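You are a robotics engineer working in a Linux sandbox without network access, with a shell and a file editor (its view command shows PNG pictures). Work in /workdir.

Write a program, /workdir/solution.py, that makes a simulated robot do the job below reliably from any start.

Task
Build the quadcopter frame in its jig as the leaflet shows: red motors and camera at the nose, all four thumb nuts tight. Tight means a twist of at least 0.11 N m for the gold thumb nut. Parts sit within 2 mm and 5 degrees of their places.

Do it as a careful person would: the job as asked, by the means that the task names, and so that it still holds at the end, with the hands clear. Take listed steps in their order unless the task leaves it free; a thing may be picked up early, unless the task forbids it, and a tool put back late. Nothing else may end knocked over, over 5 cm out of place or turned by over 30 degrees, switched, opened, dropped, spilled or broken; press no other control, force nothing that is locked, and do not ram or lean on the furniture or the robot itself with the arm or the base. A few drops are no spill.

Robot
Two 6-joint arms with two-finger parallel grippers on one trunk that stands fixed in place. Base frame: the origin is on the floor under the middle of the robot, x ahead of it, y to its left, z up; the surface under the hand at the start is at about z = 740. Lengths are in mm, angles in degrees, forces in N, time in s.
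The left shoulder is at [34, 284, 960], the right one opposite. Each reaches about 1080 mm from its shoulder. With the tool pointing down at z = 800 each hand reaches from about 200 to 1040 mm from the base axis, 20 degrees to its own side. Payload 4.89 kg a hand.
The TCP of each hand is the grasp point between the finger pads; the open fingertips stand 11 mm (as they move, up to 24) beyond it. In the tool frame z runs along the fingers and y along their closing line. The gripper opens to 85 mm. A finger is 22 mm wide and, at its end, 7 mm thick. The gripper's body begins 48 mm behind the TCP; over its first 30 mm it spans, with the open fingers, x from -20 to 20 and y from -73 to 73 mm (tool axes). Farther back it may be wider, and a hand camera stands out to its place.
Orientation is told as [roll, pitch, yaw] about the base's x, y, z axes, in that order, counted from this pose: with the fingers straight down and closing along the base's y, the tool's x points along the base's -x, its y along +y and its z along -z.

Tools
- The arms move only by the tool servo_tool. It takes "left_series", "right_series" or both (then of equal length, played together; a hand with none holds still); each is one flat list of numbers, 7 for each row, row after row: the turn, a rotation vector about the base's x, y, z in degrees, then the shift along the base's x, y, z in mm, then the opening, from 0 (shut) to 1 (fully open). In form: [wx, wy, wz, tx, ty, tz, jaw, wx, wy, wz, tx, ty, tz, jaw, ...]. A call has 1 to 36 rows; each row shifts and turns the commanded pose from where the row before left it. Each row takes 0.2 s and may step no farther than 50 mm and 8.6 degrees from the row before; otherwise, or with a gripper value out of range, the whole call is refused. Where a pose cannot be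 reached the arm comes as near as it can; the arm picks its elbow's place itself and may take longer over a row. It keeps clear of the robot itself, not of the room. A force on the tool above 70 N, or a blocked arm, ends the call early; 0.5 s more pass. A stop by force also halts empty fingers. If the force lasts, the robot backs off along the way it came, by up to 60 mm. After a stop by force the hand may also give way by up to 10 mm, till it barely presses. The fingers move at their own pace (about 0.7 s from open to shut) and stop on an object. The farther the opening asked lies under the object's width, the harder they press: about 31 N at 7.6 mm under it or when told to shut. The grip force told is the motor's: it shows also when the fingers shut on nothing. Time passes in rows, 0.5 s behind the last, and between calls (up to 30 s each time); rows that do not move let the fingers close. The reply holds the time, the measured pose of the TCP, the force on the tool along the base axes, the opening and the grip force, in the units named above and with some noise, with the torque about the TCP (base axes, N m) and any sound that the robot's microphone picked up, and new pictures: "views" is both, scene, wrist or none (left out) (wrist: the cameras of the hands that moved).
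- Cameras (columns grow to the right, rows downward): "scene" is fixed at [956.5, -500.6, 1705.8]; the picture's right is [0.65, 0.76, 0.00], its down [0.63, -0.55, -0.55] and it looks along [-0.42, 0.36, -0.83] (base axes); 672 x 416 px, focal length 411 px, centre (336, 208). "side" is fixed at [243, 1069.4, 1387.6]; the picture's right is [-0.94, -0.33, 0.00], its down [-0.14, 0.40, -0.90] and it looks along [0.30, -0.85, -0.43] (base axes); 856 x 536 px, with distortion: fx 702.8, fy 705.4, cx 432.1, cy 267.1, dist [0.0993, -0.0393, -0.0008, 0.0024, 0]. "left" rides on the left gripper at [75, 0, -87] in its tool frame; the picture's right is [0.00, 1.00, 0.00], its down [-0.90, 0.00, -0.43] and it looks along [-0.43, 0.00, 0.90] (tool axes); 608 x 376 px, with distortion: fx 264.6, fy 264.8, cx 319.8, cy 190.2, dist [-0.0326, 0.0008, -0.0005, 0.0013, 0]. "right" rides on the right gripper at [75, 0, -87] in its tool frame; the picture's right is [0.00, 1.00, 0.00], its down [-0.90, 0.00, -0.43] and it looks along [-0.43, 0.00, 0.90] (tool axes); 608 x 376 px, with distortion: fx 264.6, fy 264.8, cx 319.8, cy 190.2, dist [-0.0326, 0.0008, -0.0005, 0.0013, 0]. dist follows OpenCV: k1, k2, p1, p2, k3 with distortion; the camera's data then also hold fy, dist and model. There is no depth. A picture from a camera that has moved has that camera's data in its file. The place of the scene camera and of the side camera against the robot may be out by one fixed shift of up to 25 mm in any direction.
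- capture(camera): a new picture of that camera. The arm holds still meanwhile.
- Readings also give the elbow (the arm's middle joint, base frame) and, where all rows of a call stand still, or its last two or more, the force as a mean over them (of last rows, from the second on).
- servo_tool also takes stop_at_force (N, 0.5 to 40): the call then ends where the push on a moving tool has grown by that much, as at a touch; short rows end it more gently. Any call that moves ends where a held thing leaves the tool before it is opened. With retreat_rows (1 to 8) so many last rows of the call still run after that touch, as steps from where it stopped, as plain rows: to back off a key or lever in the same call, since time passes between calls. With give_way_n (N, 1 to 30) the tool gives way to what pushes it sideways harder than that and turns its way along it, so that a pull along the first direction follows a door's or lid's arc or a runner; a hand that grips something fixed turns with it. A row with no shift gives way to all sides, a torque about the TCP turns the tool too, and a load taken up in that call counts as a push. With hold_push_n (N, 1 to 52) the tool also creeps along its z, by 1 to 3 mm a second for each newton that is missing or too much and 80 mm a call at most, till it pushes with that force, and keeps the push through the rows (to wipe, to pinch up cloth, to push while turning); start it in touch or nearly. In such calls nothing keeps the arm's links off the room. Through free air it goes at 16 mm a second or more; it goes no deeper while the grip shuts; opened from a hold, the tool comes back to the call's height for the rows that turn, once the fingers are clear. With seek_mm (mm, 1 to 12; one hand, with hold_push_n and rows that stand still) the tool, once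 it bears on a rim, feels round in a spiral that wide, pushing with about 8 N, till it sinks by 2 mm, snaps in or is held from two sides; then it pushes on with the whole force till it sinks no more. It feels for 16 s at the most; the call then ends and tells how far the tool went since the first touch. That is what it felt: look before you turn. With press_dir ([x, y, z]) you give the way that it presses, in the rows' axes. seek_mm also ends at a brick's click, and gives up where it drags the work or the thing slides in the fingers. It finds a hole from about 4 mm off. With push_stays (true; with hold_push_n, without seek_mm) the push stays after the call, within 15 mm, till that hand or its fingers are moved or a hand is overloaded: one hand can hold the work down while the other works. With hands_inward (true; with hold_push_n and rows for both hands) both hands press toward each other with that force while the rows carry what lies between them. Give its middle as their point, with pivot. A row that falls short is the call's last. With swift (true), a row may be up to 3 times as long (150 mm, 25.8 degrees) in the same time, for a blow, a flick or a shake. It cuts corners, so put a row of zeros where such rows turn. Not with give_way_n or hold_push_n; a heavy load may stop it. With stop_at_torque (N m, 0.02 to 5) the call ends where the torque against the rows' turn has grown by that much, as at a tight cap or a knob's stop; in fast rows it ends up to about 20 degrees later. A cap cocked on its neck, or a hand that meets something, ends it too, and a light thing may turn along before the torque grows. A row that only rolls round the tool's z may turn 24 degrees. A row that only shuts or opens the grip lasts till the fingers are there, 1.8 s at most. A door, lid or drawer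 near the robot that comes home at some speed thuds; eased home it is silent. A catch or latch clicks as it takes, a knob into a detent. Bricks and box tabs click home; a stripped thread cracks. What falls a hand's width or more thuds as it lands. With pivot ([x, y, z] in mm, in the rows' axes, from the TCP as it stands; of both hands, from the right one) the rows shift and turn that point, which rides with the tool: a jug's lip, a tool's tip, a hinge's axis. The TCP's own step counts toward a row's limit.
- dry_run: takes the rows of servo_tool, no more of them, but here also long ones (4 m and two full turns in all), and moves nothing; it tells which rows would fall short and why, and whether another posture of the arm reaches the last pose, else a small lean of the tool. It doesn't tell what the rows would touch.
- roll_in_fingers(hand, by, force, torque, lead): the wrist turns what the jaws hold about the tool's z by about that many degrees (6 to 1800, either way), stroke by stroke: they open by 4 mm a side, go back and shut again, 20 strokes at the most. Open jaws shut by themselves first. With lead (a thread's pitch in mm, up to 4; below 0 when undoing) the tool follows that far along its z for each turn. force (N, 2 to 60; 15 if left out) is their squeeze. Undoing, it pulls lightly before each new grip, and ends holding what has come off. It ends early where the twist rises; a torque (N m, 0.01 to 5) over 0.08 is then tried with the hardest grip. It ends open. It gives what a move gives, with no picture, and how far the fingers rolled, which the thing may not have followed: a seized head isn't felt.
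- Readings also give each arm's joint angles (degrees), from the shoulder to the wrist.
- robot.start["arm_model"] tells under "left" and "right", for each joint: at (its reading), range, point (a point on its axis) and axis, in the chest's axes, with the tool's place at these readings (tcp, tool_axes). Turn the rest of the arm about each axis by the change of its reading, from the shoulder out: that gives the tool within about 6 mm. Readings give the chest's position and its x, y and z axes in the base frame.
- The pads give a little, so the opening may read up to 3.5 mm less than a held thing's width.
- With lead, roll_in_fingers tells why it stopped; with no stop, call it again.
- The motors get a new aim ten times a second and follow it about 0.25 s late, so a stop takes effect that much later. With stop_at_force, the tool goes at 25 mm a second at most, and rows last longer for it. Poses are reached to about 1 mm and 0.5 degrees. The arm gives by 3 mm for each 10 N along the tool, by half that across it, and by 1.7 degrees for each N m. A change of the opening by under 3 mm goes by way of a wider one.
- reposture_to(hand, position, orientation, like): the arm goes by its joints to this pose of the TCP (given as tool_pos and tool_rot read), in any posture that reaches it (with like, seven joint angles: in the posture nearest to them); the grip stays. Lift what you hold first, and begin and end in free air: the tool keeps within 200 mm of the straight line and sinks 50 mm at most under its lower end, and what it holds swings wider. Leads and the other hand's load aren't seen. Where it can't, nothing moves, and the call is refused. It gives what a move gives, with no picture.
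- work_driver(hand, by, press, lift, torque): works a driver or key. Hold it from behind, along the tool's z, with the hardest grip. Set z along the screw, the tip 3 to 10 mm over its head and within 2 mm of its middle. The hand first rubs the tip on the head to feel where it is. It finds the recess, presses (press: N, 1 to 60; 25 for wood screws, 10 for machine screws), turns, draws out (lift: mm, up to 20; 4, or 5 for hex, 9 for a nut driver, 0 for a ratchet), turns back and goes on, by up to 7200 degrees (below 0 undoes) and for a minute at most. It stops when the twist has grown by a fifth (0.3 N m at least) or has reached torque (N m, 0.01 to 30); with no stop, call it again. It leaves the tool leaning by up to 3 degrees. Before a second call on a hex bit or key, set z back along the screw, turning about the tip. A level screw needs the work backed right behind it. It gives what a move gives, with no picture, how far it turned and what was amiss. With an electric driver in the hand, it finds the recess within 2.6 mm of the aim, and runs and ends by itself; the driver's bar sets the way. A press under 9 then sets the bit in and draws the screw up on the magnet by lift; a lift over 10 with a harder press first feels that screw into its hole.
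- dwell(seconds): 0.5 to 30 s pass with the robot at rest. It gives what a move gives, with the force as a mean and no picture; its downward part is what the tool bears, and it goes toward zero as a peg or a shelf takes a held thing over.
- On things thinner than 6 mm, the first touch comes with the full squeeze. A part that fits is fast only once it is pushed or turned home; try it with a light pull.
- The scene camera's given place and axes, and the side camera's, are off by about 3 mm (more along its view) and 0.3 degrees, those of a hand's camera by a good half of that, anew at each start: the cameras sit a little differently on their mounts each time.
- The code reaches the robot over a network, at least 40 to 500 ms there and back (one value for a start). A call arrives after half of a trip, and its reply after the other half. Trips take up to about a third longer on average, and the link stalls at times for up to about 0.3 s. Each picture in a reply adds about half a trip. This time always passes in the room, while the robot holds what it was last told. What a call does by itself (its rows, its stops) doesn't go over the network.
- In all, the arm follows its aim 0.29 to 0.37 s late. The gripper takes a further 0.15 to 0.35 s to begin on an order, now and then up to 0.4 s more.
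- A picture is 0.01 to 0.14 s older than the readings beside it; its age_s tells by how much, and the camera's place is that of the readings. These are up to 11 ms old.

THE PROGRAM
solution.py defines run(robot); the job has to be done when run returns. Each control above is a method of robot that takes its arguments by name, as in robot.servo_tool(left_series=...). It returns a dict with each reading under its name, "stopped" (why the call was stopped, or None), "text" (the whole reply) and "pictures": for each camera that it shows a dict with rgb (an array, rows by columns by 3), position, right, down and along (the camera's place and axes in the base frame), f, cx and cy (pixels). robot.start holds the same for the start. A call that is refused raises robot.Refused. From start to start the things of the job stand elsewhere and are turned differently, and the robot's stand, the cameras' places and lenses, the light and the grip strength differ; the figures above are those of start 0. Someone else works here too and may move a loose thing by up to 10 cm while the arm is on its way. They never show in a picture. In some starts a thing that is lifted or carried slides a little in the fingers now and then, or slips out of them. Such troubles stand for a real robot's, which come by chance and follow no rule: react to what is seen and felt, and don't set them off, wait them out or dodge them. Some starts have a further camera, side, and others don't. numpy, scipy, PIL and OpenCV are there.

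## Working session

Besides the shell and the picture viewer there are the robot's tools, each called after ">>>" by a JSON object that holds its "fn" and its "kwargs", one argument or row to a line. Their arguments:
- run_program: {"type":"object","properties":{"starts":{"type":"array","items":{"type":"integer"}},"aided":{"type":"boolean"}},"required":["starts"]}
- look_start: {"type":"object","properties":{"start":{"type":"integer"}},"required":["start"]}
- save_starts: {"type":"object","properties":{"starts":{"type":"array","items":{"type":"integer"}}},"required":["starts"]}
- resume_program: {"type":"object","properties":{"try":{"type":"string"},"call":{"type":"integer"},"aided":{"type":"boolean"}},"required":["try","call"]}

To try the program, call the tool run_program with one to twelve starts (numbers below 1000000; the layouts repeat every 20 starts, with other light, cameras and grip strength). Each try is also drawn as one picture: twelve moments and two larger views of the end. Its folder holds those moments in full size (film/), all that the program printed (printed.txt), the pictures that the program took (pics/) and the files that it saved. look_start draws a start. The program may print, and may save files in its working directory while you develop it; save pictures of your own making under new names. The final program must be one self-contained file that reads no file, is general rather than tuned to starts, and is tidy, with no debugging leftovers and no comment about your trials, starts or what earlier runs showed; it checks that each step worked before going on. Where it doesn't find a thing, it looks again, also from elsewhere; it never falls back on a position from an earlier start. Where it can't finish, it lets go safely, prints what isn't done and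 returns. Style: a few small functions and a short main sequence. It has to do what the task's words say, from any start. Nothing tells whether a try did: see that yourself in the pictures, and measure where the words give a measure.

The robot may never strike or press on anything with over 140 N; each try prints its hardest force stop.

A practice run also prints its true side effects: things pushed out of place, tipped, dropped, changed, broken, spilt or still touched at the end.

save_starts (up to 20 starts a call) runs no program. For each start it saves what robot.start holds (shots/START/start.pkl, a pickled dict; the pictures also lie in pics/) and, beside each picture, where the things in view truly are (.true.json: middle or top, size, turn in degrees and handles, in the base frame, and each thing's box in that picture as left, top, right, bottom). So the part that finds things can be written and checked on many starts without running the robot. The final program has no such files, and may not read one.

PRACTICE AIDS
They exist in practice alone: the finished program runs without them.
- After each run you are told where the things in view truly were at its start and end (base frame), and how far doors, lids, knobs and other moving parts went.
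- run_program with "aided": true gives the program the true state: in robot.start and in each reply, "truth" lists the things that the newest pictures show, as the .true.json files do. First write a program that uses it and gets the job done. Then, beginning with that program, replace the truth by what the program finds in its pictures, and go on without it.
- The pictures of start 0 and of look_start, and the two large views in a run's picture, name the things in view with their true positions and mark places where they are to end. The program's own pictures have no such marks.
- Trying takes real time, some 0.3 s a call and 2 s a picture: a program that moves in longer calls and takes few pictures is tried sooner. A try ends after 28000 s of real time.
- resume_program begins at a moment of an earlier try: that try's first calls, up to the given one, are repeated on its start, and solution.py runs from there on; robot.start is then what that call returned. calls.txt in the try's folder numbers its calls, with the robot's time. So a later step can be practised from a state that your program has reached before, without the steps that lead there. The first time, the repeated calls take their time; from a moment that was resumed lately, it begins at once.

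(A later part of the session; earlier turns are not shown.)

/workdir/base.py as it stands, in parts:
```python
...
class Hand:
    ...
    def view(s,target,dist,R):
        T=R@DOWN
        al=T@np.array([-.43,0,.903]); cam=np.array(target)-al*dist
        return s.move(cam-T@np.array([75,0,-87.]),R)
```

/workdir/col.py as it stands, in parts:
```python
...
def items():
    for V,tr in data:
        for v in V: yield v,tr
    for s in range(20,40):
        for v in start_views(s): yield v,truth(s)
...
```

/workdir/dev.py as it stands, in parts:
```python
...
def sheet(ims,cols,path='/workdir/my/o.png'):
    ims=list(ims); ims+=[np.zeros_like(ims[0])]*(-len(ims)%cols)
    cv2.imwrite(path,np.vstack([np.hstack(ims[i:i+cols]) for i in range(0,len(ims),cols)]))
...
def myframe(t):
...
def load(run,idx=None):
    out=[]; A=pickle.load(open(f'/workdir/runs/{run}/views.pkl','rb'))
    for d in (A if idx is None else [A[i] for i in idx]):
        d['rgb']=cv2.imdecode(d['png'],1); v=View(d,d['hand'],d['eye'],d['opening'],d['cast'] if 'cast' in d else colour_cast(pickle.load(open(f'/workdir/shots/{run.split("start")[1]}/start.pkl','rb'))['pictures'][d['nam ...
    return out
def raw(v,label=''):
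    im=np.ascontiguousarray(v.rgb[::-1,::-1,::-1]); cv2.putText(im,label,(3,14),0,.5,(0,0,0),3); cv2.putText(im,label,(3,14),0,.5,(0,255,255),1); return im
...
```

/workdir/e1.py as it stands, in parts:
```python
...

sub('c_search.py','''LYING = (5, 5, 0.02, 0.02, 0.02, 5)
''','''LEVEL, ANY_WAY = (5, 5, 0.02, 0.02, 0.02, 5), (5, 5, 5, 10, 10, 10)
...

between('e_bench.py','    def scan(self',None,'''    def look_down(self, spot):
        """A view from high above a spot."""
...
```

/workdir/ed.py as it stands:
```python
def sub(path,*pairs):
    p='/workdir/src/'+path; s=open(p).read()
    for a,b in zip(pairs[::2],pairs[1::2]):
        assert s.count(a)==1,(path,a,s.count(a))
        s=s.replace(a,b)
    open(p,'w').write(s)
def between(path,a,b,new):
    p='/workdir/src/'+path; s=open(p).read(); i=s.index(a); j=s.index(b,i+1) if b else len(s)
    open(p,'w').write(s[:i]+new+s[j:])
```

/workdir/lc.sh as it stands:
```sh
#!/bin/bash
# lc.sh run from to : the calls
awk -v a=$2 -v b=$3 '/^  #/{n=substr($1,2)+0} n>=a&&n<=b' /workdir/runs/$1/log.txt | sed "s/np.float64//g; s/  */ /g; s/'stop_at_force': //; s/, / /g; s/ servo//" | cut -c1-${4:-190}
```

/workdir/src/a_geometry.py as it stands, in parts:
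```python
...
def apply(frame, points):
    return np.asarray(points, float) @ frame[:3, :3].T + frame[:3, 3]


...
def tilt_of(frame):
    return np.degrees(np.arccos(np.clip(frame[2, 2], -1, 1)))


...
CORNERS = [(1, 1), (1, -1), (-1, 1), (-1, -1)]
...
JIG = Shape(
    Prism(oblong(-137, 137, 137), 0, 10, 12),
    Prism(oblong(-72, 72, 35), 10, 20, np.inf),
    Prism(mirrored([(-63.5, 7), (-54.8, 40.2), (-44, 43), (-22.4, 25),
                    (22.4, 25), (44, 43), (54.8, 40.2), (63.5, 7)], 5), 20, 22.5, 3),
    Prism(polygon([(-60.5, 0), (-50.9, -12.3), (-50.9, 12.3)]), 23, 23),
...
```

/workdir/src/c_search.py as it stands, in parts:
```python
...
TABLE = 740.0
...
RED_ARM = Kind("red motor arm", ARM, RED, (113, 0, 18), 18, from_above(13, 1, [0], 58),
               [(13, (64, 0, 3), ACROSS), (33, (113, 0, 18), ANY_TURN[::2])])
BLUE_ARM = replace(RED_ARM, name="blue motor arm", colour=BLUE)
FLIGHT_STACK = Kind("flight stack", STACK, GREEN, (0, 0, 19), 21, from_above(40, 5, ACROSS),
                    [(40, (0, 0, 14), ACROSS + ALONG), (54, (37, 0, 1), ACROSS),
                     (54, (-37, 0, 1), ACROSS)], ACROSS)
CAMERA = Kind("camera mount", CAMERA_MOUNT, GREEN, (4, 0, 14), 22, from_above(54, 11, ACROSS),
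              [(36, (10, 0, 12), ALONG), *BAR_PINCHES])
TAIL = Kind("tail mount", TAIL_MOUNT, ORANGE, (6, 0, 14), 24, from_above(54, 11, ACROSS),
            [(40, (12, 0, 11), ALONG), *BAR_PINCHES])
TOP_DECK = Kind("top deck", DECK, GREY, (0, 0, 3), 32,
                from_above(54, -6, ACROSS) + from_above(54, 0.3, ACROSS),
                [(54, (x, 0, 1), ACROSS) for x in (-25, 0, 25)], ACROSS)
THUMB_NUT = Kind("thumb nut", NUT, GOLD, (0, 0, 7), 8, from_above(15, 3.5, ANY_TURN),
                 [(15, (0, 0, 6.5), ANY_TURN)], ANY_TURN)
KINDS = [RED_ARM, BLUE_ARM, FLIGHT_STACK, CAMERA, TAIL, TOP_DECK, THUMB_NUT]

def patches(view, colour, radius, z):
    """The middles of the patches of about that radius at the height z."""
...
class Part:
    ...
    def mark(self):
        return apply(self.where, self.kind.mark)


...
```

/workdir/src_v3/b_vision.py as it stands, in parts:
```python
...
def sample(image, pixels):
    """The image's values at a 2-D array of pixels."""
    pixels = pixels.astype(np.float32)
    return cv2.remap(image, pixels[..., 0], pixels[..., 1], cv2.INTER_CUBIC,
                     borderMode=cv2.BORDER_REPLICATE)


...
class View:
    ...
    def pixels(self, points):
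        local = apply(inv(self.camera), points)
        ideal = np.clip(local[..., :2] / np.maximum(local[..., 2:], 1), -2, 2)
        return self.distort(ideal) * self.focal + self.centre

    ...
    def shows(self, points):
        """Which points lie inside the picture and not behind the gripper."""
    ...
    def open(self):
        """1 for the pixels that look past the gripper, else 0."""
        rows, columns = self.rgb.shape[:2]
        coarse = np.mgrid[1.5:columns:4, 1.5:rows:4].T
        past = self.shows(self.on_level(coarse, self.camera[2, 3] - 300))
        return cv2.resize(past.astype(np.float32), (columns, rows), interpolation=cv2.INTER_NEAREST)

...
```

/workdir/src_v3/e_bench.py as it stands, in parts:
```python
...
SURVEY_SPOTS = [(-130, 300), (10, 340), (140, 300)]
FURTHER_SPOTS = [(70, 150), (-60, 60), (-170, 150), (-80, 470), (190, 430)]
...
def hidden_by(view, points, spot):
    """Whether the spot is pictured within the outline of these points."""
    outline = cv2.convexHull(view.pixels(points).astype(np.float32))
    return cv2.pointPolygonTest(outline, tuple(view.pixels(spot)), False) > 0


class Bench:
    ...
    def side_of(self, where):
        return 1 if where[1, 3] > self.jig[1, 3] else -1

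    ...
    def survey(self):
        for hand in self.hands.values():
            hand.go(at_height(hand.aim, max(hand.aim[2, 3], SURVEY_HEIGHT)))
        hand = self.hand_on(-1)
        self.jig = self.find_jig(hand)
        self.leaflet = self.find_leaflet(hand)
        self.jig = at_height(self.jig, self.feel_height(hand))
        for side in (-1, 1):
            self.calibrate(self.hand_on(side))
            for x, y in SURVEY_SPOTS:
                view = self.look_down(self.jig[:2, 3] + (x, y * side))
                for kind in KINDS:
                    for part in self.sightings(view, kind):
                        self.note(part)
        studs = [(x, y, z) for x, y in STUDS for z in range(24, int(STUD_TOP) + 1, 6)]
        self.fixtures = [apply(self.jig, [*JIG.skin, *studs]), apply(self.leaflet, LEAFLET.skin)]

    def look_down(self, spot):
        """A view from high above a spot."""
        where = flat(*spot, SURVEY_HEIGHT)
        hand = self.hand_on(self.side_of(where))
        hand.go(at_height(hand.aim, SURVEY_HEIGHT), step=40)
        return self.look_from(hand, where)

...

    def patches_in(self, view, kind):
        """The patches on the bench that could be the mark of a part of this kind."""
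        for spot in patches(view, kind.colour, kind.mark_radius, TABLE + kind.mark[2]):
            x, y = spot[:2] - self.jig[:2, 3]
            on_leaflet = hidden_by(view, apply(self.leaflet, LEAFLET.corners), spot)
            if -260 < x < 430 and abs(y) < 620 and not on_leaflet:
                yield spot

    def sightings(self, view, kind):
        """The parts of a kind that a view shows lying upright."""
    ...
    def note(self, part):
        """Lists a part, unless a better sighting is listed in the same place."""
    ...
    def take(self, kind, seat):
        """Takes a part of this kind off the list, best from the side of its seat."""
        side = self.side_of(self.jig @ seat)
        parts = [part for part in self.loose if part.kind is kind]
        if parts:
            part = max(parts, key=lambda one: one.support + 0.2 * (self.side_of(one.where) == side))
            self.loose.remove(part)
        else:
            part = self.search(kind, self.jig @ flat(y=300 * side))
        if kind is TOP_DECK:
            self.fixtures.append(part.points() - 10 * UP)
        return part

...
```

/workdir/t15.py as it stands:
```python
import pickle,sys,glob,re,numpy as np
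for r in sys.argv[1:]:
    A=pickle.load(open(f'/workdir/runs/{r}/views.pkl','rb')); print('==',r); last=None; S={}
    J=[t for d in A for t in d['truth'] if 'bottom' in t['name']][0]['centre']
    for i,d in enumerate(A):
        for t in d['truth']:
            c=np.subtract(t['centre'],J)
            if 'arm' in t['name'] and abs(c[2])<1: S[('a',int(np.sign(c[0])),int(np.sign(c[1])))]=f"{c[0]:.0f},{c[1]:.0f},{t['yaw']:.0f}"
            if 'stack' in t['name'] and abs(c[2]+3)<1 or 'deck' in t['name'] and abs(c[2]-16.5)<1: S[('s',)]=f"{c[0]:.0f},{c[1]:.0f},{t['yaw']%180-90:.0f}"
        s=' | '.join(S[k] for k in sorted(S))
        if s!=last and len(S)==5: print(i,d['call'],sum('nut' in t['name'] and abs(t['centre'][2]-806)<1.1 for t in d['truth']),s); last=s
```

```bash
cd /workdir; cat > e.py <<'E'
from ed import *
sub('e_bench.py','''            if -260 < x < 430 and abs(y) < 620 and not on_leaflet:
                yield spot
''','''            grain = kind is THUMB_NUT and self.is_grain(view, spot)
            if -260 < x < 430 and abs(y) < 620 and not on_leaflet and not grain:
                yield spot
''','''    def patches_in(self''','''    def is_grain(self, view, spot):
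        """Whether a golden patch is just the pale grain of the jig's board."""
        ring = view.pixels(spot + [[(3 * x, 3 * y, 0) for x, y in CORNERS]])
        pale = sample(np.abs(view.tints), ring).mean() < 0.55
        return pale and hidden_by(view, apply(self.jig, JIG.corners), spot)

    def patches_in(self''')
E
python3 e.py; grep -h LOOSE runs/02[0-2]*/log.txt | cut -c1-9 | sort | uniq -c; ./lg.sh 022_start14 220 | head -30; ./lc.sh 022_start14 185 215 | grep -n -B12 -A3 'met something'
```

```text
     16 LOOSE 12 
CAL [ 627.9 -160.07 739.95 0. 0. -0.06] [ 0.87 0.57 4.97 -0.1 -0.11 0.12] [(0.9), (0.92), (0.95), (0.93), (0.89), (0.92)]
CAL [ 627.88 -160.14 739.95 0. 0. 0.02] [-0.76 0.38 -0.42 -0.15 0.04 -0.22] [(0.93), (0.91), (0.93), (0.96), (0.91), (0.92)]
LOOSE 12 ['red 0.97', 'thum 0.80', 'thum 1.00', 'tail 0.96', 'top 0.99', 'thum 1.00', 'flig 1.00', 'came 1.00', 'thum 0.74', 'thum 0.94', 'thum 1.00', 'red 0.97']
GRIP red motor arm left [836.77 152.56 739.95 0. 0. 100.77] [58. 0. 25.38 0. 0. 0. ] 13 lean 0 room 21.2
SEEN [ 0.13 -0.02 -0. -0. -0. 0.15] 0.86
SEEN [-0.22 -0.17 -0. 0. 0. 0.16] 0.86
HELD [ 0.18 0.19 -0. -0. 0. -0.01] 0.83
HELD [-0.06 -0.07 -0. 0. 0. 0.01] 0.86
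ENTER [0 0] [ 0.12 -0.56 -4.6 ] [ 0.3 1.2 -0.6]
HOME [0 0] [ 0.62 -0.86 0.1 ] [0.2 0.3 0. ]
PLACED red motor arm 1 [-0.67 -0.2 0. 0. -0. 0.28] 0.85
STRAY blue motor arm [519.9 217.02 758. ] [485.34 118.94 739.27 0.02 -0.64 70.82] 0.92
GRIP blue motor arm left [485.34 118.94 739.95 0. 0. 70.82] [58. 0. 25.38 0. 0. 0. ] 13 lean 0 room 3.5
SEEN [-0.1 -0.14 0. 0. -0. 0.05] 0.86
SEEN [ 0.01 0.27 -0. -0. 0. -0.17] 0.86
HELD [ 0.29 0.04 -0. 0. 0. -0. ] 0.88
HELD [ 0.03 -0.05 -0. -0. 0. 0.01] 0.81
ENTER [0 0] [ 0.39 1.02 -4.3 ] [-0.4 -0.4 -0.3]
HOME [0 0] [ 0.29 0.62 -0.2 ] [-0.5 -1.2 3.1]
PLACED blue motor arm 1 [ 0.95 -0.09 0. -0. -0. 0.27] 0.86
GRIP red motor arm right [ 685.54 -588.14 739.95 0. 0. 8.84] [58. 0. 25.38 0. 0. 0. ] 13 lean 0 room 23.2
SEEN [-0.13 0.3 0. 0. -0. 0.23] 0.94
SEEN [ 0.05 -0.04 -0. -0. 0. -0.04] 0.92
DROP tilted red motor arm [ 68.52 -351.56 153.15]
TROUBLE x
STRAY red motor arm [ 654.81 -511.92 758. ] [ 546.08 -486.58 739.92 -0.11 -0.5 -12.26] 0.93
GRIP red motor arm right [ 546.08 -486.58 739.95 0. 0. -12.26] [113. 0. 33.21 0. 0. 0. ] 33 lean 0 room 2.6
SEEN [ 0.19 0.1 -0. 0. 0. -0.01] 0.96
TROUBLE the fingers met something beside the red motor arm
STRAY red motor arm [ 655.66 -512.29 758. ] [ 546.09 -486.45 739.63 0.03 -0.59 -12.21] 0.92
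```

```bash
cd /workdir; cat > t20.py <<'E'
from dev import *
import sys
r='022_start14'
A=pickle.load(open(f'runs/{r}/views.pkl','rb')); idx=[i for i,d in enumerate(A[:21]) if d['hand'][2,3]>1040 and tilt_of(d['hand'])<5 and i>4]
ims=[]
for i,v in zip(idx,load(r,idx)):
    k=BLUE_ARM; P=patches(v,k.colour,k.mark_radius,TABLE+k.mark[2])
    for t in v.truth:
        if 'blue' in t['name']:
            c=apply(myframe(t)[0],k.mark); p=v.pixels(c); x,y=int(p[0]),int(p[1])
            if 5<x<600 and 5<y<370:
                T=v.tints[y-6:y+7,x-6:x+7]; print(i,c,v.shows(c),norm(P[:,:2]-c[:2],axis=1).min() if len(P) else None,np.percentile(np.angle(T,deg=True)%360,[10,50,90]),np.percentile(abs(T),[10,50,90]))
    ims.append(raw(v,str(i)))
sheet(ims,2)
E
python3 t20.py
```

```text
9 [ 526.39 -444.03  758.  ] True None [199.8  230.4  305.78] [0.07 0.12 0.17]
10 [ 526.39 -444.03  758.  ] True None [213.33 236.16 269.74] [0.09 0.22 0.36]
18 [522.44 225.75 758.  ] True 428.91405133978725 [200.26 228.84 286.08] [0.1  0.16 0.23]
19 [522.44 225.75 758.  ] True 3.4408670024717467 [215.69 236.85 283.11] [0.1  0.28 0.4 ]
```

View /workdir/my/o.png

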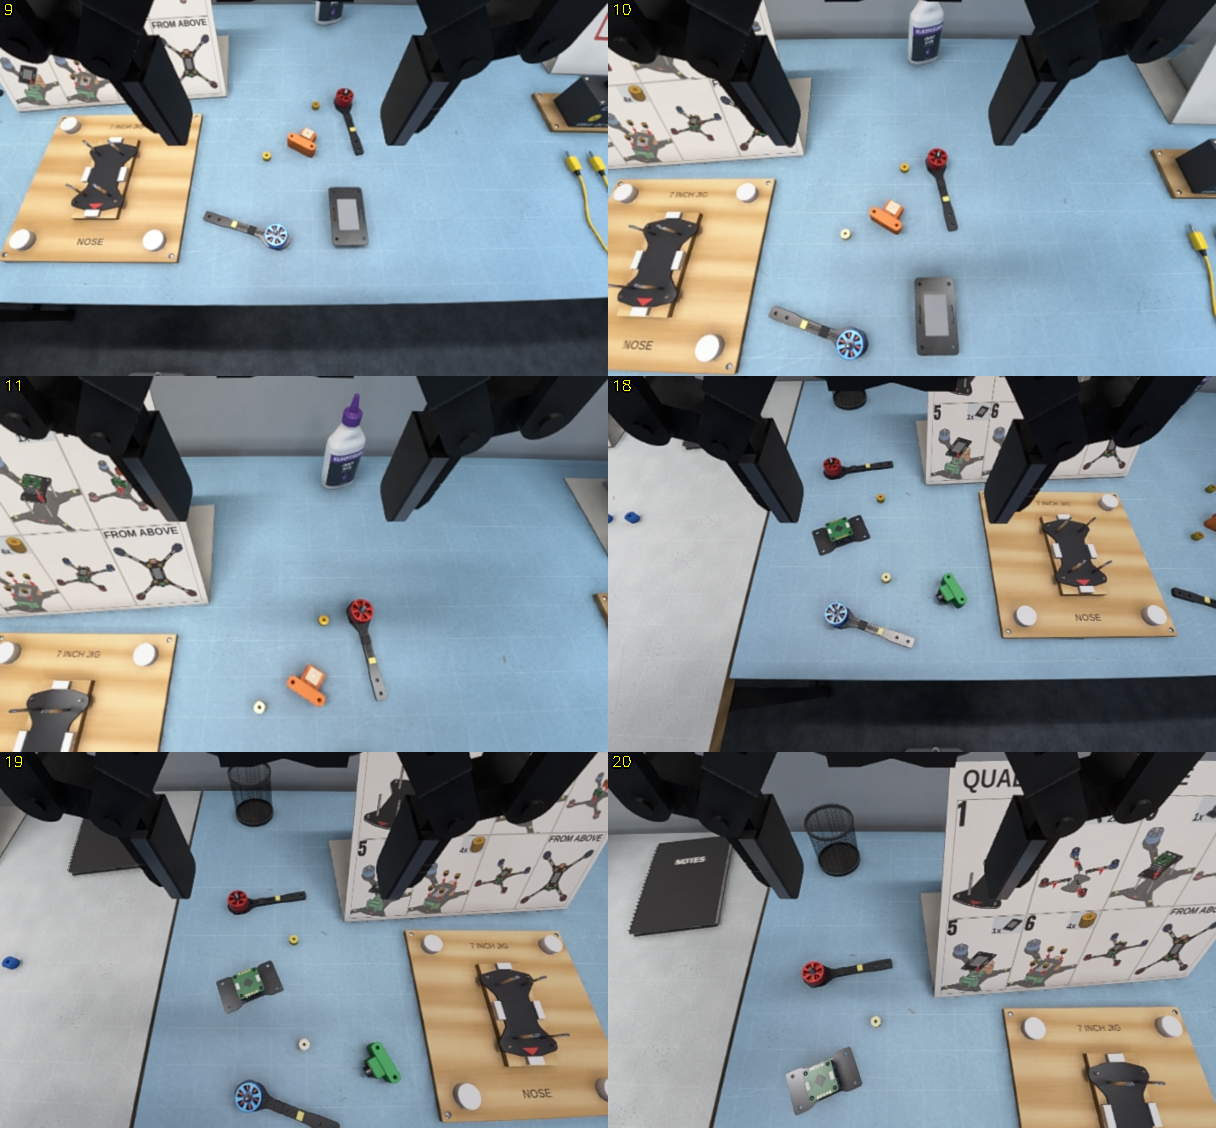

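```bash
cd /workdir; cat > e.py <<'E'
from ed import *
sub('c_search.py','KINDS = [RED_ARM, BLUE_ARM, FLIGHT_STACK, CAMERA, TAIL, TOP_DECK, THUMB_NUT]','KIT = {RED_ARM: 2, BLUE_ARM: 2, FLIGHT_STACK: 1, CAMERA: 1, TAIL: 1, TOP_DECK: 1, THUMB_NUT: 4}')
sub('e_bench.py','''            for x, y in SURVEY_SPOTS:
                view = self.look_down(self.jig[:2, 3] + (x, y * side))
                for kind in KINDS:
                    for part in self.sightings(view, kind):
                        self.note(part)
''','''            for x, y in SURVEY_SPOTS:
                self.list_parts(x, y * side)
        for side, (x, y) in product((1, -1), FURTHER_SPOTS):
            if any(len(self.listed(kind)) < count for kind, count in KIT.items()):
                self.list_parts(x, y * side)
''','''    def look_down(self, spot):''','''    def list_parts(self, x, y):
        """Lists the parts that are seen from a spot beside the jig."""
        view = self.look_down(self.jig[:2, 3] + (x, y))
        for kind in KIT:
            for part in self.sightings(view, kind):
                self.note(part)

    def listed(self, kind):
        return [part for part in self.loose if part.kind is kind]

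    def look_down(self, spot):''','''        side = self.side_of(self.jig @ seat)
        parts = [part for part in self.loose if part.kind is kind]
''','''        side, parts = self.side_of(self.jig @ seat), self.listed(kind)
''')
E
python3 e.py; echo 'KINDS=list(KIT)' >> dev.py; python3 t15.py 021_start3 022_start7 022_start12 022_start19 | cut -c1-110 | awk '/==/{print;next}{print}' | tail -70
```

```text
== 021_start3
45 177 0 -78,-68,-130 | -78,68,130 | 78,-68,-50 | 78,67,50 | 0,0,0
61 255 0 -78,-68,-130 | -78,67,130 | 78,-68,-50 | 78,67,50 | 0,0,0
71 305 1 -78,-68,-130 | -78,67,130 | 78,-68,-50 | 79,67,50 | 0,0,0
75 331 2 -79,-66,-130 | -78,68,131 | 77,-68,-51 | 79,66,49 | 0,0,-1
79 356 3 -79,-66,-131 | -78,68,131 | 76,-69,-51 | 79,65,49 | 0,0,-1
83 381 4 -78,-68,-130 | -79,66,132 | 77,-68,-50 | 78,67,50 | 0,0,0
85 395 4 -78,-67,-130 | -78,67,131 | 77,-69,-51 | 79,66,49 | 0,0,-1
87 412 4 -79,-66,-131 | -78,68,130 | 76,-69,-51 | 79,65,49 | 0,0,-1
89 425 4 -79,-66,-131 | -77,68,130 | 76,-69,-51 | 79,65,49 | 0,0,-1
91 439 4 -79,-66,-131 | -78,68,131 | 76,-69,-51 | 79,65,49 | 0,0,-1
93 451 4 -78,-68,-130 | -79,67,131 | 78,-68,-50 | 78,66,50 | 0,0,0
97 468 4 -78,-67,-130 | -78,67,131 | 77,-69,-51 | 79,66,49 | 0,0,-1
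== 022_start7
79 320 0 -78,-67,-130 | -78,68,130 | 78,-67,-50 | 78,68,50 | 0,0,0
84 344 0 -78,-67,-130 | -78,68,129 | 78,-68,-50 | 78,68,50 | 0,0,0
89 371 0 -78,-67,-130 | -78,68,130 | 78,-67,-50 | 78,68,50 | 0,0,0
106 452 1 -77,-67,-130 | -77,68,130 | 78,-67,-50 | 78,67,50 | 0,0,0
110 478 2 -78,-66,-130 | -77,68,129 | 77,-68,-50 | 78,67,50 | 0,0,-1
114 503 3 -78,-67,-130 | -77,69,129 | 78,-67,-49 | 78,66,50 | 0,0,-1
118 531 4 -78,-67,-130 | -78,68,129 | 78,-67,-50 | 77,68,50 | 0,0,0
125 557 4 -80,-65,-132 | -76,70,128 | 78,-68,-49 | 79,65,49 | 0,0,-2
127 573 4 -80,-65,-132 | -76,69,128 | 78,-68,-49 | 79,65,49 | 0,0,-2
132 613 4 -79,-66,-131 | -76,69,128 | 78,-67,-48 | 79,66,49 | 0,0,-1
133 623 4 -79,-66,-131 | -77,68,129 | 79,-66,-48 | 79,66,49 | 0,0,-1
135 635 4 -80,-65,-132 | -76,69,128 | 78,-68,-49 | 79,65,49 | 0,0,-2
137 647 4 -79,-67,-131 | -77,68,129 | 79,-66,-48 | 78,67,50 | -1,0,-1
138 656 4 -78,-68,-130 | -77,67,130 | 80,-66,-47 | 78,67,50 | 0,0,0
143 677 4 -79,-67,-131 | -77,68,129 | 79,-66,-48 | 78,67,50 | -1,0,-1
149 710 4 -79,-66,-131 | -77,68,129 | 78,-67,-48 | 78,66,49 | -1,0,-1
== 022_start12
85 366 0 -78,-68,-130 | -78,67,130 | 78,-68,-50 | 78,67,50 | 0,0,0
114 484 0 -78,-68,-130 | -78,67,130 | 78,-68,-50 | 78,67,50 | -1,0,0
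119 513 1 -78,-67,-130 | -77,68,130 | 78,-68,-50 | 78,67,50 | 1,0,0
123 539 2 -78,-67,-131 | -78,67,130 | 78,-68,-50 | 78,68,49 | 0,0,0
127 564 3 -78,-67,-130 | -78,68,130 | 77,-67,-50 | 78,67,49 | 0,0,0
131 590 4 -79,-67,-130 | -77,68,130 | 78,-68,-50 | 78,67,50 | 0,0,-1
136 623 4 -78,-67,-130 | -77,68,130 | 78,-68,-50 | 78,67,50 | 0,0,-1
141 644 4 -78,-67,-130 | -77,69,130 | 78,-68,-49 | 78,67,50 | 0,0,-1
143 660 4 -78,-67,-130 | -77,68,130 | 78,-68,-49 | 78,66,50 | 0,0,-1
145 674 4 -78,-67,-130 | -78,68,130 | 78,-67,-49 | 78,67,50 | 0,0,-1
154 713 4 -78,-67,-130 | -77,68,130 | 78,-67,-49 | 78,67,50 | 0,0,-1
157 729 4 -79,-66,-130 | -77,69,130 | 77,-68,-49 | 79,66,50 | 0,0,-1
160 746 4 -79,-66,-130 | -77,69,130 | 77,-68,-50 | 79,66,49 | 0,0,-2
== 022_start19
58 236 0 -78,-67,-130 | -78,67,130 | 78,-68,-50 | 78,67,50 | 0,0,0
68 285 0 -78,-67,-130 | -78,67,130 | 78,-67,-50 | 78,67,50 | 0,0,0
73 309 0 -78,-67,-130 | -78,67,130 | 78,-68,-50 | 78,67,50 | -1,-1,0
78 337 1 -78,-67,-130 | -77,68,131 | 78,-68,-49 | 79,66,50 | 0,0,-1
89 390 2 -78,-68,-130 | -78,67,130 | 78,-68,-50 | 78,67,49 | 0,0,1
93 416 3 -78,-67,-130 | -78,67,130 | 78,-67,-50 | 78,67,49 | 0,0,0
103 472 4 -78,-68,-130 | -78,67,130 | 78,-68,-50 | 78,67,49 | 0,0,0
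110 497 4 -80,-65,-132 | -77,69,129 | 78,-68,-49 | 79,65,48 | 0,0,-1
112 512 4 -80,-65,-132 | -76,69,129 | 77,-68,-49 | 80,65,48 | 0,0,-2
114 526 4 -80,-65,-132 | -76,69,129 | 77,-68,-49 | 80,65,48 | 0,0,-1
118 560 4 -80,-65,-132 | -77,69,129 | 77,-68,-49 | 80,65,48 | 0,0,-1
121 574 4 -78,-68,-130 | -78,67,131 | 80,-66,-47 | 78,67,50 | 0,0,0
124 589 4 -78,-67,-131 | -78,67,130 | 79,-66,-48 | 78,67,49 | 0,0,0
127 605 4 -78,-67,-131 | -78,68,130 | 79,-66,-48 | 79,67,49 | 0,0,0
130 621 4 -79,-67,-131 | -77,68,130 | 79,-67,-48 | 79,66,49 | 0,0,0
133 639 4 -79,-66,-131 | -77,68,130 | 79,-67,-48 | 79,66,49 | 0,0,-1
136 658 4 -80,-66,-131 | -77,68,130 | 78,-67,-48 | 79,66,49 | 0,0,-1
```

```bash
cd /workdir; for r in 022_start7 022_start19; do echo == $r; awk '/ view /{v=$3} /PLACED|ROLL|TWIST|NUT TOP/{print "v" v, $0}' runs/$r/log.txt | sed 's/  */ /g' | cut -c1-90 | tail -36 | grep -v 'ROLL 660'; done
```

```text
== 022_start7
v113 NUT TOP 0.24137892672126782
v117 NUT TOP 0.23032880735513572
v118 PLACED top deck 1 [-0.3 0.04 -0. 0. 0. 0.09] 0.7
v119 PLACED blue motor arm 1 [ 0.79 -0.58 -0. -0. 0. 0.71] 0.7
v120 PLACED red motor arm 1 [ 0.64 0.39 -0. 0. 0. -0.55] 0.67
v121 PLACED blue motor arm 1 [-0.68 0. 0. -0. -0. 0.08] 0.71
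v122 PLACED red motor arm 1 [ 0.41 0.14 -0. 0. 0. -0.48] 0.69
v124 ROLL 120 0.15 
v124 ROLL 120 0.135 the twist at the wrist rose to the torque asked for
v126 ROLL 120 0.15 
v126 ROLL 120 0.135 the twist at the wrist rose to the torque asked for
v128 ROLL 120 0.15 
v128 ROLL 120 0.135 the twist at the wrist rose to the torque asked for
v130 ROLL 120 0.15 
v130 ROLL 120 0.135 the twist at the wrist rose to the torque asked for
v131 PLACED top deck 1 [-0.13 -0.71 -0. 0. 0. -2. ] 0.73
v132 PLACED top deck 1 [-0.23 -0.22 -0. -0. 0. -1.43] 0.71
v133 PLACED top deck 1 [-0.28 -0.59 -0. -0. 0. -0.96] 0.69
v134 PLACED blue motor arm 1 [ 0.19 -0.89 -0. -0. -0. 2.19] 0.68
v135 PLACED blue motor arm 1 [ 0.83 -1.78 -0. -0. -0. 1.39] 0.7
v136 PLACED red motor arm 1 [-0.11 -0.4 -0. -0. -0. -1.86] 0.71
v137 PLACED red motor arm 1 [ 0.45 0.05 0. -0. -0. -0.85] 0.69
v138 PLACED red motor arm 1 [ 0.76 0.84 0. 0. -0. -0.29] 0.69
v139 PLACED blue motor arm 1 [ 0.27 -0.92 -0. -0. 0. 0.23] 0.7
v140 PLACED red motor arm 1 [-0.19 0.16 -0. 0. -0. -0.43] 0.69
v143 TWIST [ 6. 49.] -8
v146 TWIST [40. 42.] -16
v149 TWIST [16. -9.] 8
v152 TWIST [25. 41.] -10
== 022_start19
v88 NUT TOP 0.3639011437700219
v92 NUT TOP 0.27760385001136
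v102 NUT TOP 0.17760385001122359
v103 PLACED top deck 1 [ 0.31 -0.33 -0. 0. 0. 0.53] 0.71
v104 PLACED blue motor arm 1 [-0.32 -0.23 0. 0. -0. 0.18] 0.68
v105 PLACED red motor arm 1 [ 0.47 0.23 0. -0. -0. -0.28] 0.72
v106 PLACED blue motor arm 1 [ 0.13 0.41 -0. 0. 0. -0.72] 0.67
v107 PLACED red motor arm 1 [-0.13 0.47 0. -0. -0. 0.33] 0.7
v109 ROLL 120 0.15 the twist at the wrist rose to the torque asked for
v111 ROLL 120 0.15 the twist at the wrist rose to the torque asked for
v113 ROLL 120 0.15 the twist at the wrist rose to the torque asked for
v115 ROLL 120 0.15 the twist at the wrist rose to the torque asked for
v116 PLACED top deck 1 [-0.55 0.02 -0. 0. 0. -1.57] 0.7
v117 PLACED top deck 1 [-0.66 0.13 -0. 0. 0. -1.46] 0.69
v118 PLACED top deck 1 [ 0.15 0.04 -0. 0. 0. -1.38] 0.71
v119 PLACED blue motor arm 1 [ 0.52 -1.57 -0. 0. -0. 1.02] 0.65
v120 PLACED red motor arm 1 [-0.15 -1.36 0. -0. -0. -1.98] 0.68
v121 PLACED red motor arm 1 [ 0.32 -0.27 0. 0. -0. -0.03] 0.7
v122 PLACED blue motor arm 1 [-0.39 0.4 0. -0. -0. -0.28] 0.65
v123 PLACED red motor arm 1 [-0.08 0.08 0. -0. -0. 0.71] 0.72
v124 PLACED red motor arm 1 [ 0.19 -0.41 0. 0. -0. 0.38] 0.74
v127 TWIST [ 6. 12.] 0
v130 TWIST [32. 54.] -16
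v133 TWIST [42. 31.] -2
v136 TWIST [59. 51.] -10
```

```bash
cd /workdir; for r in 021_start3 021_start5 021_start13 022_start2 022_start14 022_start18 022_start11; do echo == $r; awk '/ view /{v=$3} /PLACED|ROLL 120/{print "v" v, $0} /NUT TOP/{n++; if(n==4)print "XX"}' runs/$r/log.txt | sed -n '/XX/,$p' | sed 's/[][]/ /g' | awk '/PLACED/{printf "%s %s y%.1f a%.1f; ", $1, $3, $(NF-5), $(NF-1)} /rose/{printf "T%s ", $4} END{print ""}'; done
```

```text
== 021_start3
T0.135 T0.135 T0.15 T0.135 
== 021_start5
T0.15 T0.15 T0.15 T0.15 
== 021_start13
T0.12 T0.125 T0.125 T0.135 
== 022_start2
v154 top y0.7 a-0.3; v155 blue y-0.6 a1.1; v156 blue y-0.7 a-0.1; v157 red y-1.1 a0.8; v158 blue y0.8 a-1.1; v159 blue y0.2 a-0.5; v160 red y-0.2 a0.9; v161 red y-0.7 a-0.3; T0.125 T0.135 T0.135 T0.125 v170 top y0.3 a-1.3; v171 top y0.3 a-0.8; v172 top y0.2 a-0.7; v173 blue y-0.5 a1.8; v174 blue y-1.2 a0.7; v175 red y-1.1 a-0.5; v176 red y-0.2 a0.5; v177 blue y-0.7 a-0.7; v178 blue y0.2 a0.1; v179 red y0.1 a-0.3; 
== 022_start14
v138 top y-0.3 a0.3; v139 blue y-0.3 a1.0; v140 blue y0.4 a-0.2; v141 red y0.6 a-0.2; v142 blue y-0.5 a0.4; v143 red y-0.1 a-0.1; T0.135 T0.135 T0.15 T0.15 v152 top y-0.3 a-1.6; v153 top y-0.1 a-1.1; v154 top y-0.3 a-0.9; v155 blue y-1.1 a1.8; v156 blue y-1.5 a1.1; v157 red y-1.4 a-2.1; v158 red y-0.2 a-0.5; v159 blue y-0.9 a0.4; v160 red y0.1 a-0.4; 
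== 022_start18
v110 top y-0.1 a-0.2; v111 blue y0.1 a-0.3; v112 red y0.2 a-0.4; v113 blue y0.7 a-1.2; v114 blue y-0.0 a-0.7; v115 blue y-0.4 a-0.5; v116 red y0.2 a-0.2; T0.15 T0.15 T0.135 T0.15 v125 top y-0.5 a-1.5; v126 top y-0.2 a-1.2; v127 top y0.1 a-1.1; v128 blue y-0.6 a1.5; v129 blue y-1.4 a0.7; v130 red y-1.3 a-1.9; v131 red y0.6 a-0.2; v132 blue y-0.5 a-0.0; v133 red y0.3 a0.4; 
== 022_start11
v232 top y-0.2 a0.4; v233 blue y-0.0 a0.2; v234 red y0.3 a-0.3; v235 blue y0.4 a-0.1; v236 red y0.2 a-0.6; T0.125 T0.135 T0.135 T0.135 v245 top y-0.3 a-1.9; v246 top y-0.5 a-1.7; v247 top y0.1 a-0.6; v248 blue y-0.6 a2.2; v249 blue y-0.7 a1.9; v250 blue y-1.1 a1.6; v251 red y-0.4 a-1.0; v252 red y1.2 a0.1; v253 red y0.1 a0.1; v254 blue y0.2 a0.5; v255 red y0.4 a-0.4; 
```

```bash
cd /workdir; cat t14.py; python3 t14.py 021; python3 t14.py 022; ls runs/021_start13; grep -B1 'ROLL' runs/021_start13/log.txt | tail -22 | sed 's/  */ /g' | cut -c1-330; python3 - <<'E'
import pickle
A=pickle.load(open('/workdir/runs/021_start13/views.pkl','rb'))
print([t for t in A[-1]['truth'] if 'nut' in t['name'] or 'bottom' in t['name']][:2])
E
```

```text
import pickle,sys,glob,re,numpy as np
for r in sorted(glob.glob(f'/workdir/runs/{sys.argv[1]}_*')):
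    A=pickle.load(open(r+'/views.pkl','rb')); N={}
    for d in A:
        for t in d['truth'] or []:
            if 'nut' in t['name'] and abs(t['centre'][2]-806)<1.1:
                k=(round(t['centre'][0]/15),round(t['centre'][1]/15)); k=next((q for q in N if abs(q[0]-k[0])<2 and abs(q[1]-k[1])<2),k)
                L=N.setdefault(k,[])
                if not L or abs(L[-1]-t['yaw'])>2.5: L.append(t['yaw'])
    txt=open(r+'/log.txt').read()
    g=[float(x) for x in re.findall(r' j0 .* w [\d.]+ ([\d.]+)',txt)]
    print(r[14:],'grip',np.median(g),[[int((L[0]-y+180)%360-180) for y in L[1:]] for L in N.values()])
    print('    ',' '.join(l.split()[2]+('!' if 'rose' in l else '~'+''.join(re.findall(r'about ([\d.]+)',l)) if len(l.split())>3 else '') for l in txt.split('\n') if l.startswith('ROLL') and '720' not in l))
021_start13 grip 25.7 [[37], [21], [39], [26]]
     0.15 0.135 0.125 0.12! 0.15 0.135 0.125! 0.15 0.135 0.125! 0.15 0.135!
021_start3 grip 23.8 [[40], [30], [37], [21]]
     0.15 0.135! 0.15 0.135! 0.15! 0.15 0.135!
021_start4 grip 24.8 [[]]
     
021_start5 grip 40.7 [[26], [31], [29], [26]]
     0.15! 0.15! 0.15! 0.15!
022_start11 grip 22.7 [[-149, -152], [-165], [-158], [-159]]
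     0.07 0.07 0.07 0.07 0.07 0.07 0.07 0.07 0.07 0.07 0.07 0.07 0.07! 0.15 0.135 0.125! 0.07! 0.15 0.135! 0.07! 0.15 0.135! 0.07! 0.15 0.135!
022_start12 grip 41.7 [[-155, -145], [-156, -145], [-150, -141], [-160, -152]]
     0.07 0.07 0.07 0.07 0.07 0.07 0.07 0.07 0.07 0.07 0.07 0.07 0.07! 0.15! 0.07! 0.15! 0.07! 0.15! 0.07! 0.15!
022_start14 grip 30.8 [[-155], [-168, -165], [-151], [-153]]
     0.07 0.07 0.07 0.07 0.07 0.07 0.07 0.07 0.07 0.07 0.07 0.07 0.07! 0.15 0.135! 0.07! 0.15 0.135! 0.07! 0.15! 0.07! 0.15!
022_start15 grip 29.8 []
     
022_start16 grip 30.7 [[], [], []]
     0.07 0.07 0.07 0.07 0.07 0.07 0.07 0.07 0.07
022_start17 grip 33.9 []
     
022_start18 grip 30.8 [[-158], [-158], [-146], [-164]]
     0.07 0.07 0.07 0.07 0.07 0.07 0.07 0.07 0.07 0.07 0.07 0.07 0.07! 0.15! 0.07! 0.15! 0.07! 0.15 0.135! 0.07! 0.15!
022_start19 grip 25.8 [[-157], [-166, -162], [-160], [-162]]
     0.07 0.07 0.07 0.07 0.07 0.07 0.07 0.07 0.07 0.07 0.07 0.07 0.07! 0.15! 0.07! 0.15! 0.07! 0.15! 0.07! 0.15!
022_start2 grip 26.8 [[-149], [-168], [-162], [-157]]
     0.07 0.07 0.07 0.07 0.07 0.07 0.07 0.07 0.07 0.07 0.07 0.07 0.07! 0.15 0.135 0.125! 0.07! 0.15 0.135! 0.07! 0.15 0.135! 0.07! 0.15~0.14 0.135 0.125!
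022_start7 grip 24.8 [[-152], [-157], [-156], [-154]]
     0.07 0.07 0.07 0.07 0.07 0.07 0.07 0.07 0.07 0.07 0.07 0.07 0.07! 0.15 0.135! 0.07! 0.15 0.135! 0.07! 0.15 0.135! 0.07! 0.15 0.135!
022_start8 grip 33.8 []
     
022_start9 grip 38.8 [[-156, -153], [-3, 0, -73, -70], [-167, -162], [-167, -162]]
     0.07 0.07 0.07 0.07 0.07 0.07! 0.07 0.07 0.07 0.07 0.07 0.07! 0.07 0.07 0.07 0.07! 0.15! 0.07! 0.15! 0.07! 0.15! 0.07! 0.15!
calls.txt
film
film.png
log.txt
pics
printed.txt
solution.py
views.pkl
ROLL 120 0.125 
 #651 1938.0 l roll_ {'hand': 'left', 'by': 120, 'torque': 0.12, 'lead': 0.7} -> [689.8, 59.5, 826.1] [-0.1, 0.1, -56.7] F [0.0, 0.4, -0.6] M [0.04, -0.01, -0.03] w 22.9 0.1 the twist at the wrist rose to the torque asked for {'fingers rolled': 1.0, 'strokes': 2}
ROLL 120 0.12 the twist at the wrist rose to the torque asked for
--
 #664 1969.1 l roll_ {'hand': 'left', 'by': 120, 'torque': 0.15, 'lead': 0.7} -> [766.6, 59.4, 828.1] [-0.2, -0.1, -47.1] F [0.4, 0.1, -0.2] M [0.02, 0.01, 0.01] w 22.8 0.0 {'fingers rolled': 120.0, 'strokes': 2}
ROLL 120 0.15 
 #665 1988.6 l roll_ {'hand': 'left', 'by': 120, 'torque': 0.135, 'lead': 0.7} -> [767.3, 58.9, 828.0] [-0.1, 0.5, -174.6] F [0.3, 0.1, -0.2] M [0.01, -0.02, -0.01] w 22.8 0.1 {'fingers rolled': 120.0, 'strokes': 3}
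ROLL 120 0.135 
 #666 2009.0 l roll_ {'hand': 'left', 'by': 120, 'torque': 0.125, 'lead': 0.7} -> [766.8, 59.1, 827.8] [0.1, 0.3, -73.7] F [0.4, 0.3, -0.5] M [-0.02, 0.01, 0.0] w 22.8 0.0 the twist at the wrist rose to the torque asked for {'fingers rolled': 16.0, 'strokes': 2}
ROLL 120 0.125 the twist at the wrist rose to the torque asked for
--
 #680 2046.4 r roll_ {'hand': 'right', 'by': 120, 'torque': 0.15, 'lead': 0.7} -> [689.6, 21.0, 827.6] [0.1, 0.1, -5.1] F [0.5, -0.1, 0.5] M [0.02, 0.02, -0.01] w 23.1 0.0 {'fingers rolled': 120.0, 'strokes': 2}
ROLL 120 0.15 
 #681 2056.5 r roll_ {'hand': 'right', 'by': 120, 'torque': 0.135, 'lead': 0.7} -> [689.2, 20.9, 827.4] [-0.1, 0.1, -124.9] F [0.2, 0.5, 0.0] M [0.02, -0.04, -0.03] w 23.1 0.1 {'fingers rolled': 120.0, 'strokes': 2}
ROLL 120 0.135 
 #682 2079.7 r roll_ {'hand': 'right', 'by': 120, 'torque': 0.125, 'lead': 0.7} -> [689.0, 21.2, 827.2] [0.0, 0.1, -37.2] F [-0.4, 0.1, -0.8] M [0.0, -0.01, 0.01] w 23.1 0.0 the twist at the wrist rose to the torque asked for {'fingers rolled': 53.0, 'strokes': 2}
ROLL 120 0.125 the twist at the wrist rose to the torque asked for
--
 #695 2111.3 r roll_ {'hand': 'right', 'by': 120, 'torque': 0.15, 'lead': 0.7} -> [765.8, 18.5, 828.0] [0.2, 0.0, -7.0] F [0.4, -0.8, -0.9] M [-0.01, -0.02, 0.01] w 22.7 0.1 {'fingers rolled': 120.0, 'strokes': 2}
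ROLL 120 0.15 
 #696 2129.0 r roll_ {'hand': 'right', 'by': 120, 'torque': 0.135, 'lead': 0.7} -> [765.3, 18.2, 827.8] [-0.1, -0.2, -76.1] F [-0.3, 1.0, 0.2] M [0.03, -0.01, 0.01] w 22.7 0.1 the twist at the wrist rose to the torque asked for {'fingers rolled': 58.0, 'strokes': 2}
ROLL 120 0.135 the twist at the wrist rose to the torque asked for
[{'name': 'gold thumb nut', 'centre': [690.0, 60.0, 806.0], 'size': [15.0, 15.0, 12.0], 'yaw': -155.0, 'tilt': 0, 'foot_top_z': [800.0, 812.0]}, {'name': 'gold thumb nut', 'centre': [766.0, 60.0, 806.0], 'size': [15.0, 15.0, 12.0], 'yaw': 99.0, 'tilt': 0, 'foot_top_z': [800.0, 812.0]}]
```

```bash
cd /workdir; f(){ n=$(grep " view $2\$" runs/$1/log.txt | awk '{print substr($1,2)}'); ./lc.sh $1 $((n+$3)) $((n+$4)) 200; echo; }; f 022_start8 40 -6 5; f 022_start12 88 -8 0; f 022_start12 94 -2 1; f 022_start9 227 5 18
```

```text
 #132 view 39
SEEN [-0.11 0.6 0. -0. -0. 0.03] 0.92
 #133 269.1 r n6 d[ -0.22 0.6 -19. ] j24 -> [648.3 -392.9 801.6] [-0.2 0.3 9.6] F [0.3 0.8 0.1] M [0.01 0.0 0.03] w 24.6 0.0 
 #134 270.6 r n4 d[ 0. -0. -3.33] j24 {6} -> [648.1 -393.0 798.9] [-0.2 0.3 9.6] F [0.2 0.6 0.5] M [-0.01 -0.02 0.02] w 24.6 0.0 
 #135 272.1 r n4 d[ 0.11 -0.02 -3.56] j24 {6} -> [648.5 -392.9 794.4] [-0.2 0.3 9.6] F [-0.2 -0.6 0.0] M [-0.02 0.04 -0.02] w 24.6 0.0 
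 #136 273.6 r n4 d[ 0.1 -0.08 -3.39] j24 {6} -> [649.0 -393.5 791.5] [0.1 -0.1 9.6] F [-0.7 -0.5 0.4] M [0.01 0.0 -0.02] w 24.6 0.2 
 #137 275.9 r n8 d[ -0.18 0.19 -21.13] j24 {5} -> [648.7 -392.8 770.3] [0.1 -0.1 9.6] F [-0.2 -0.2 -0.5] M [0.0 0.03 0.04] w 24.6 0.0 
 #138 view 40
SEEN [-0.4 0.17 -0. -0. 0. -0.06] 0.93
 #139 277.9 r n6 d[-0.42 0.04 -5. ] j24 {4} -> [648.7 -392.9 766.3] [0.1 -0.1 9.6] F [0.4 0.3 0.0] M [0.03 -0.01 0.01] w 24.6 0.2 
 #140 279.2 r n1 d[0. 0. 0.] j0 -> [648.7 -392.9 766.2] [0.1 -0.1 9.6] F [0.2 -0.8 -0.5] M [0.03 0.0 0.02] w 12.9 33.5 
 #141 281.1 r n6 d[ 0. 0. 15.] j0 -> [648.4 -392.9 780.1] [0.1 -0.1 9.6] F [0.2 0.2 0.1] M [-0.03 -0.01 -0.03] w 0.1 27.3 
TROUBLE the red motor arm was not gripped as meant
 #142 282.6 r n1 d[0. 0. 0.] j10 -> [648.4 -392.9 780.0] [0.1 -0.1 9.6] F [-0.1 -0.3 1.0] M [0.0 0.02 0.01] w 10.0 0.0 
 #143 284.4 r n5 d[-0. 0. 12.] j10 -> [648.2 -393.1 792.5] [0.1 -0.1 9.6] F [-0.5 -1.0 -0.4] M [-0.01 0.03 0.02] w 10.0 0.0 

 #370 776.6 l n4 d[ 0. -0. -3.33] j65 {6} -> [829.6 26.3 802.6] [0.0 0.0 -65.0] F [-0.1 0.3 -0.3] M [0.01 -0.01 0.05] w 65.0 0.1 
 #371 778.3 l n4 d[ 0.07 0.16 -3.1 ] j65 {6} -> [829.5 26.3 799.3] [0.0 0.0 -65.0] F [-0.8 0.0 -0.7] M [0.0 -0.01 0.03] w 65.0 0.0 
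 #372 779.9 l n4 d[ 0.23 0.4 -2.75] j65 {6} -> [829.9 27.1 797.0] [0.0 0.0 -65.0] F [-0.3 -0.2 0.4] M [-0.01 -0.02 -0.01] w 65.0 0.0 
 #373 782.4 l n8 d[ 0.01 -0.05 -21.01] j65 {5} -> [829.6 26.2 776.3] [0.0 0.0 -65.0] F [0.0 0.2 0.0] M [0.02 -0.01 0.05] w 65.0 0.0 
 #374 view 87
SEEN [-0.02 -0.31 0. 0. 0. -0.05] 0.69
 #375 784.8 l n6 d[ 0.29 0.11 -5. ] j65 {4} -> [829.4 26.0 771.4] [0.0 0.0 -65.0] F [-0.1 -0.5 -0.3] M [0.01 0.0 -0.03] w 65.0 0.1 
 #376 787.1 l n1 d[0. 0. 0.] j0 -> [829.4 26.0 771.8] [0.0 0.0 -65.0] F [-0.1 0.1 -0.1] M [0.0 0.01 0.02] w 54.7 41.0 
 #377 789.2 l n6 d[ 0. 0. 15.] j0 -> [829.9 26.8 786.0] [0.0 0.0 -65.0] F [-0.7 -0.2 -0.6] M [0.0 0.01 -0.01] w 54.7 41.4 
 #378 view 88
HELD [-0.9 0.01 0. -0. -0. -0.2 ] 0.2
TROUBLE the camera mount has slid in the fingers
SET DOWN [517.81 59.8 771.8 0. 0. 0. ] part tilt 0

 #394 view 93
STRAY camera mount [512.89 62.61 754. ] [516.57 59.87 739.91 0.14 -0.39 179.54] 0.91
GRIP camera mount left [516.57 59.87 740.02 0. 0. 179.54] [ 0. 0. 30.95 0. 0. 180. ] 54 lean 0 room 27.0
 #395 837.1 l n19 d[ -4.92 20.72 -22.03] j65 -> [515.6 60.2 824.7] [-0.3 0.0 -0.4] F [0.4 -0.6 0.5] M [0.02 0.02 0.03] w 65.2 0.0 
 #396 view 94
SEEN [ 1.33 1.76 0. -0. 0. -1.36] 0.14
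TROUBLE the camera mount is not where it was seen
 #397 839.0 l n1 d[0. 0. 0.] j75 -> [515.6 60.5 824.9] [-0.3 0.0 -0.4] F [0.6 0.1 0.3] M [0.0 0.0 0.02] w 75.5 0.2 

 #899 2398.5 l roll_ {'hand': 'left' 'by': 660 'torque': 0.07 'lead': 0.7} -> [690.5 -139.5 826.1] [0.5 -0.2 -149.8] F [0.1 -0.3 -0.6] M [0.01 0.0 0.01] w 22.5 0.0 {'fingers rolled': 660.0 'strokes': 
ROLL 660 0.07 
 #900 2468.5 l roll_ {'hand': 'left' 'by': 660 'torque': 0.07 'lead': 0.7} -> [690.3 -139.4 825.8] [-0.8 0.0 22.0] F [0.1 -0.5 0.4] M [0.02 0.01 -0.02] w 22.5 0.1 {'fingers rolled': 566.0 'strokes': 8
ROLL 660 0.07 
 #901 2495.3 l roll_ {'hand': 'left' 'by': 660 'torque': 0.07 'lead': 0.7} -> [690.9 -138.9 825.7] [1.0 -0.1 -162.9] F [-0.6 0.1 0.9] M [0.01 0.03 0.02] w 22.5 0.2 the twist at the wrist rose to the t
ROLL 660 0.07 the twist at the wrist rose to the torque asked for
 #902 2497.7 l n8 d[ 0. 0. 20.] j22 -> [691.2 -138.4 845.0] [1.0 -0.1 -162.9] F [-1.4 0.2 0.8] M [-0.05 0.03 0.01] w 22.5 0.0 
 #903 2499.1 l n1 d[0. 0. 0.] j4 -> [691.3 -138.4 845.0] [1.0 -0.1 -162.9] F [0.6 -1.0 -1.1] M [0.0 -0.01 -0.01] w 3.2 0.0 
 #904 2502.5 l n18 d[ 0. 0. -13.65] j4 {4} -> [690.6 -138.6 837.6] [0.9 -0.1 -162.9] F [-0.4 -0.1 0.7] M [0.0 0.0 0.0] w 3.2 0.1 stopped in row 14 (left hand): the force on the tool changed by as much
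NUT TOP 1.5672244024419797
 #905 2504.1 l n4 d[0. 0. 5.] j4 -> [690.5 -137.6 842.4] [1.0 -0.1 -162.9] F [-0.3 0.0 0.3] M [0.02 0.01 -0.03] w 3.2 0.1 
 #906 2505.5 l n1 d[0. 0. 0.] j26 -> [690.5 -137.6 842.4] [1.0 -0.1 -162.9] F [0.2 -0.8 -0.5] M [0.02 0.03 -0.01] w 25.8 0.0 
 #907 2509.1 l n14 d[ 0. 0. -13.81] j26 {4} -> [690.1 -139.5 828.8] [1.0 -0.1 -162.9] F [0.0 -1.4 -0.3] M [0.0 -0.02 -0.01] w 25.8 0.1 
 #908 2563.8 l roll_ {'hand': 'left' 'by': -720 'torque': 0.15 'lead': -0.7} -> [689.9 -140.0 830.6] [-1.3 -0.2 16.7] F [-0.7 0.2 -0.3] M [0.02 0.02 0.02] w 22.4 0.0 {'fingers rolled': -720.0 'strokes
ROLL -720 0.15 
 #909 2623.9 l roll_ {'hand': 'left' 'by': -720 'torque': 0.15 'lead': -0.7} -> [688.0 -139.6 836.1] [-1.8 -0.5 16.5] F [0.9 0.0 0.1] M [0.0 0.03 0.0] w 14.8 38.7 it has come off its thread and is sti
ROLL -720 0.15 it has come off its thread and is still held
TROUBLE a thumb nut did not go down to the deck
SET DOWN [668.01 59.95 767.21 0. -0.3 0. ] part tilt 0
 #910 2631.5 l n20 d[-19.99 199.55 -18.89] j0 -> [669.0 58.9 818.8] [0.2 -0.3 0.0] F [-0.1 -0.8 -0.2] M [-0.01 -0.01 -0.03] w 14.8 39.3 
 #911 2634.4 l n11 d[ 0. 0. -42.] j0 {3} -> [670.2 59.4 776.8] [0.2 -0.3 0.0] F [-0.6 -1.0 -0.8] M [0.01 -0.02 0.0] w 14.8 38.7 
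 #912 2637.5 l n12 d[ 0. 0. -11.] j0 {3} -> [669.1 59.0 768.1] [0.2 -0.3 0.0] F [-0.7 0.0 0.6] M [0.01 -0.01 -0.03] w 14.8 38.7 stopped in row 12 (left hand): the force on the tool changed by as much 
```

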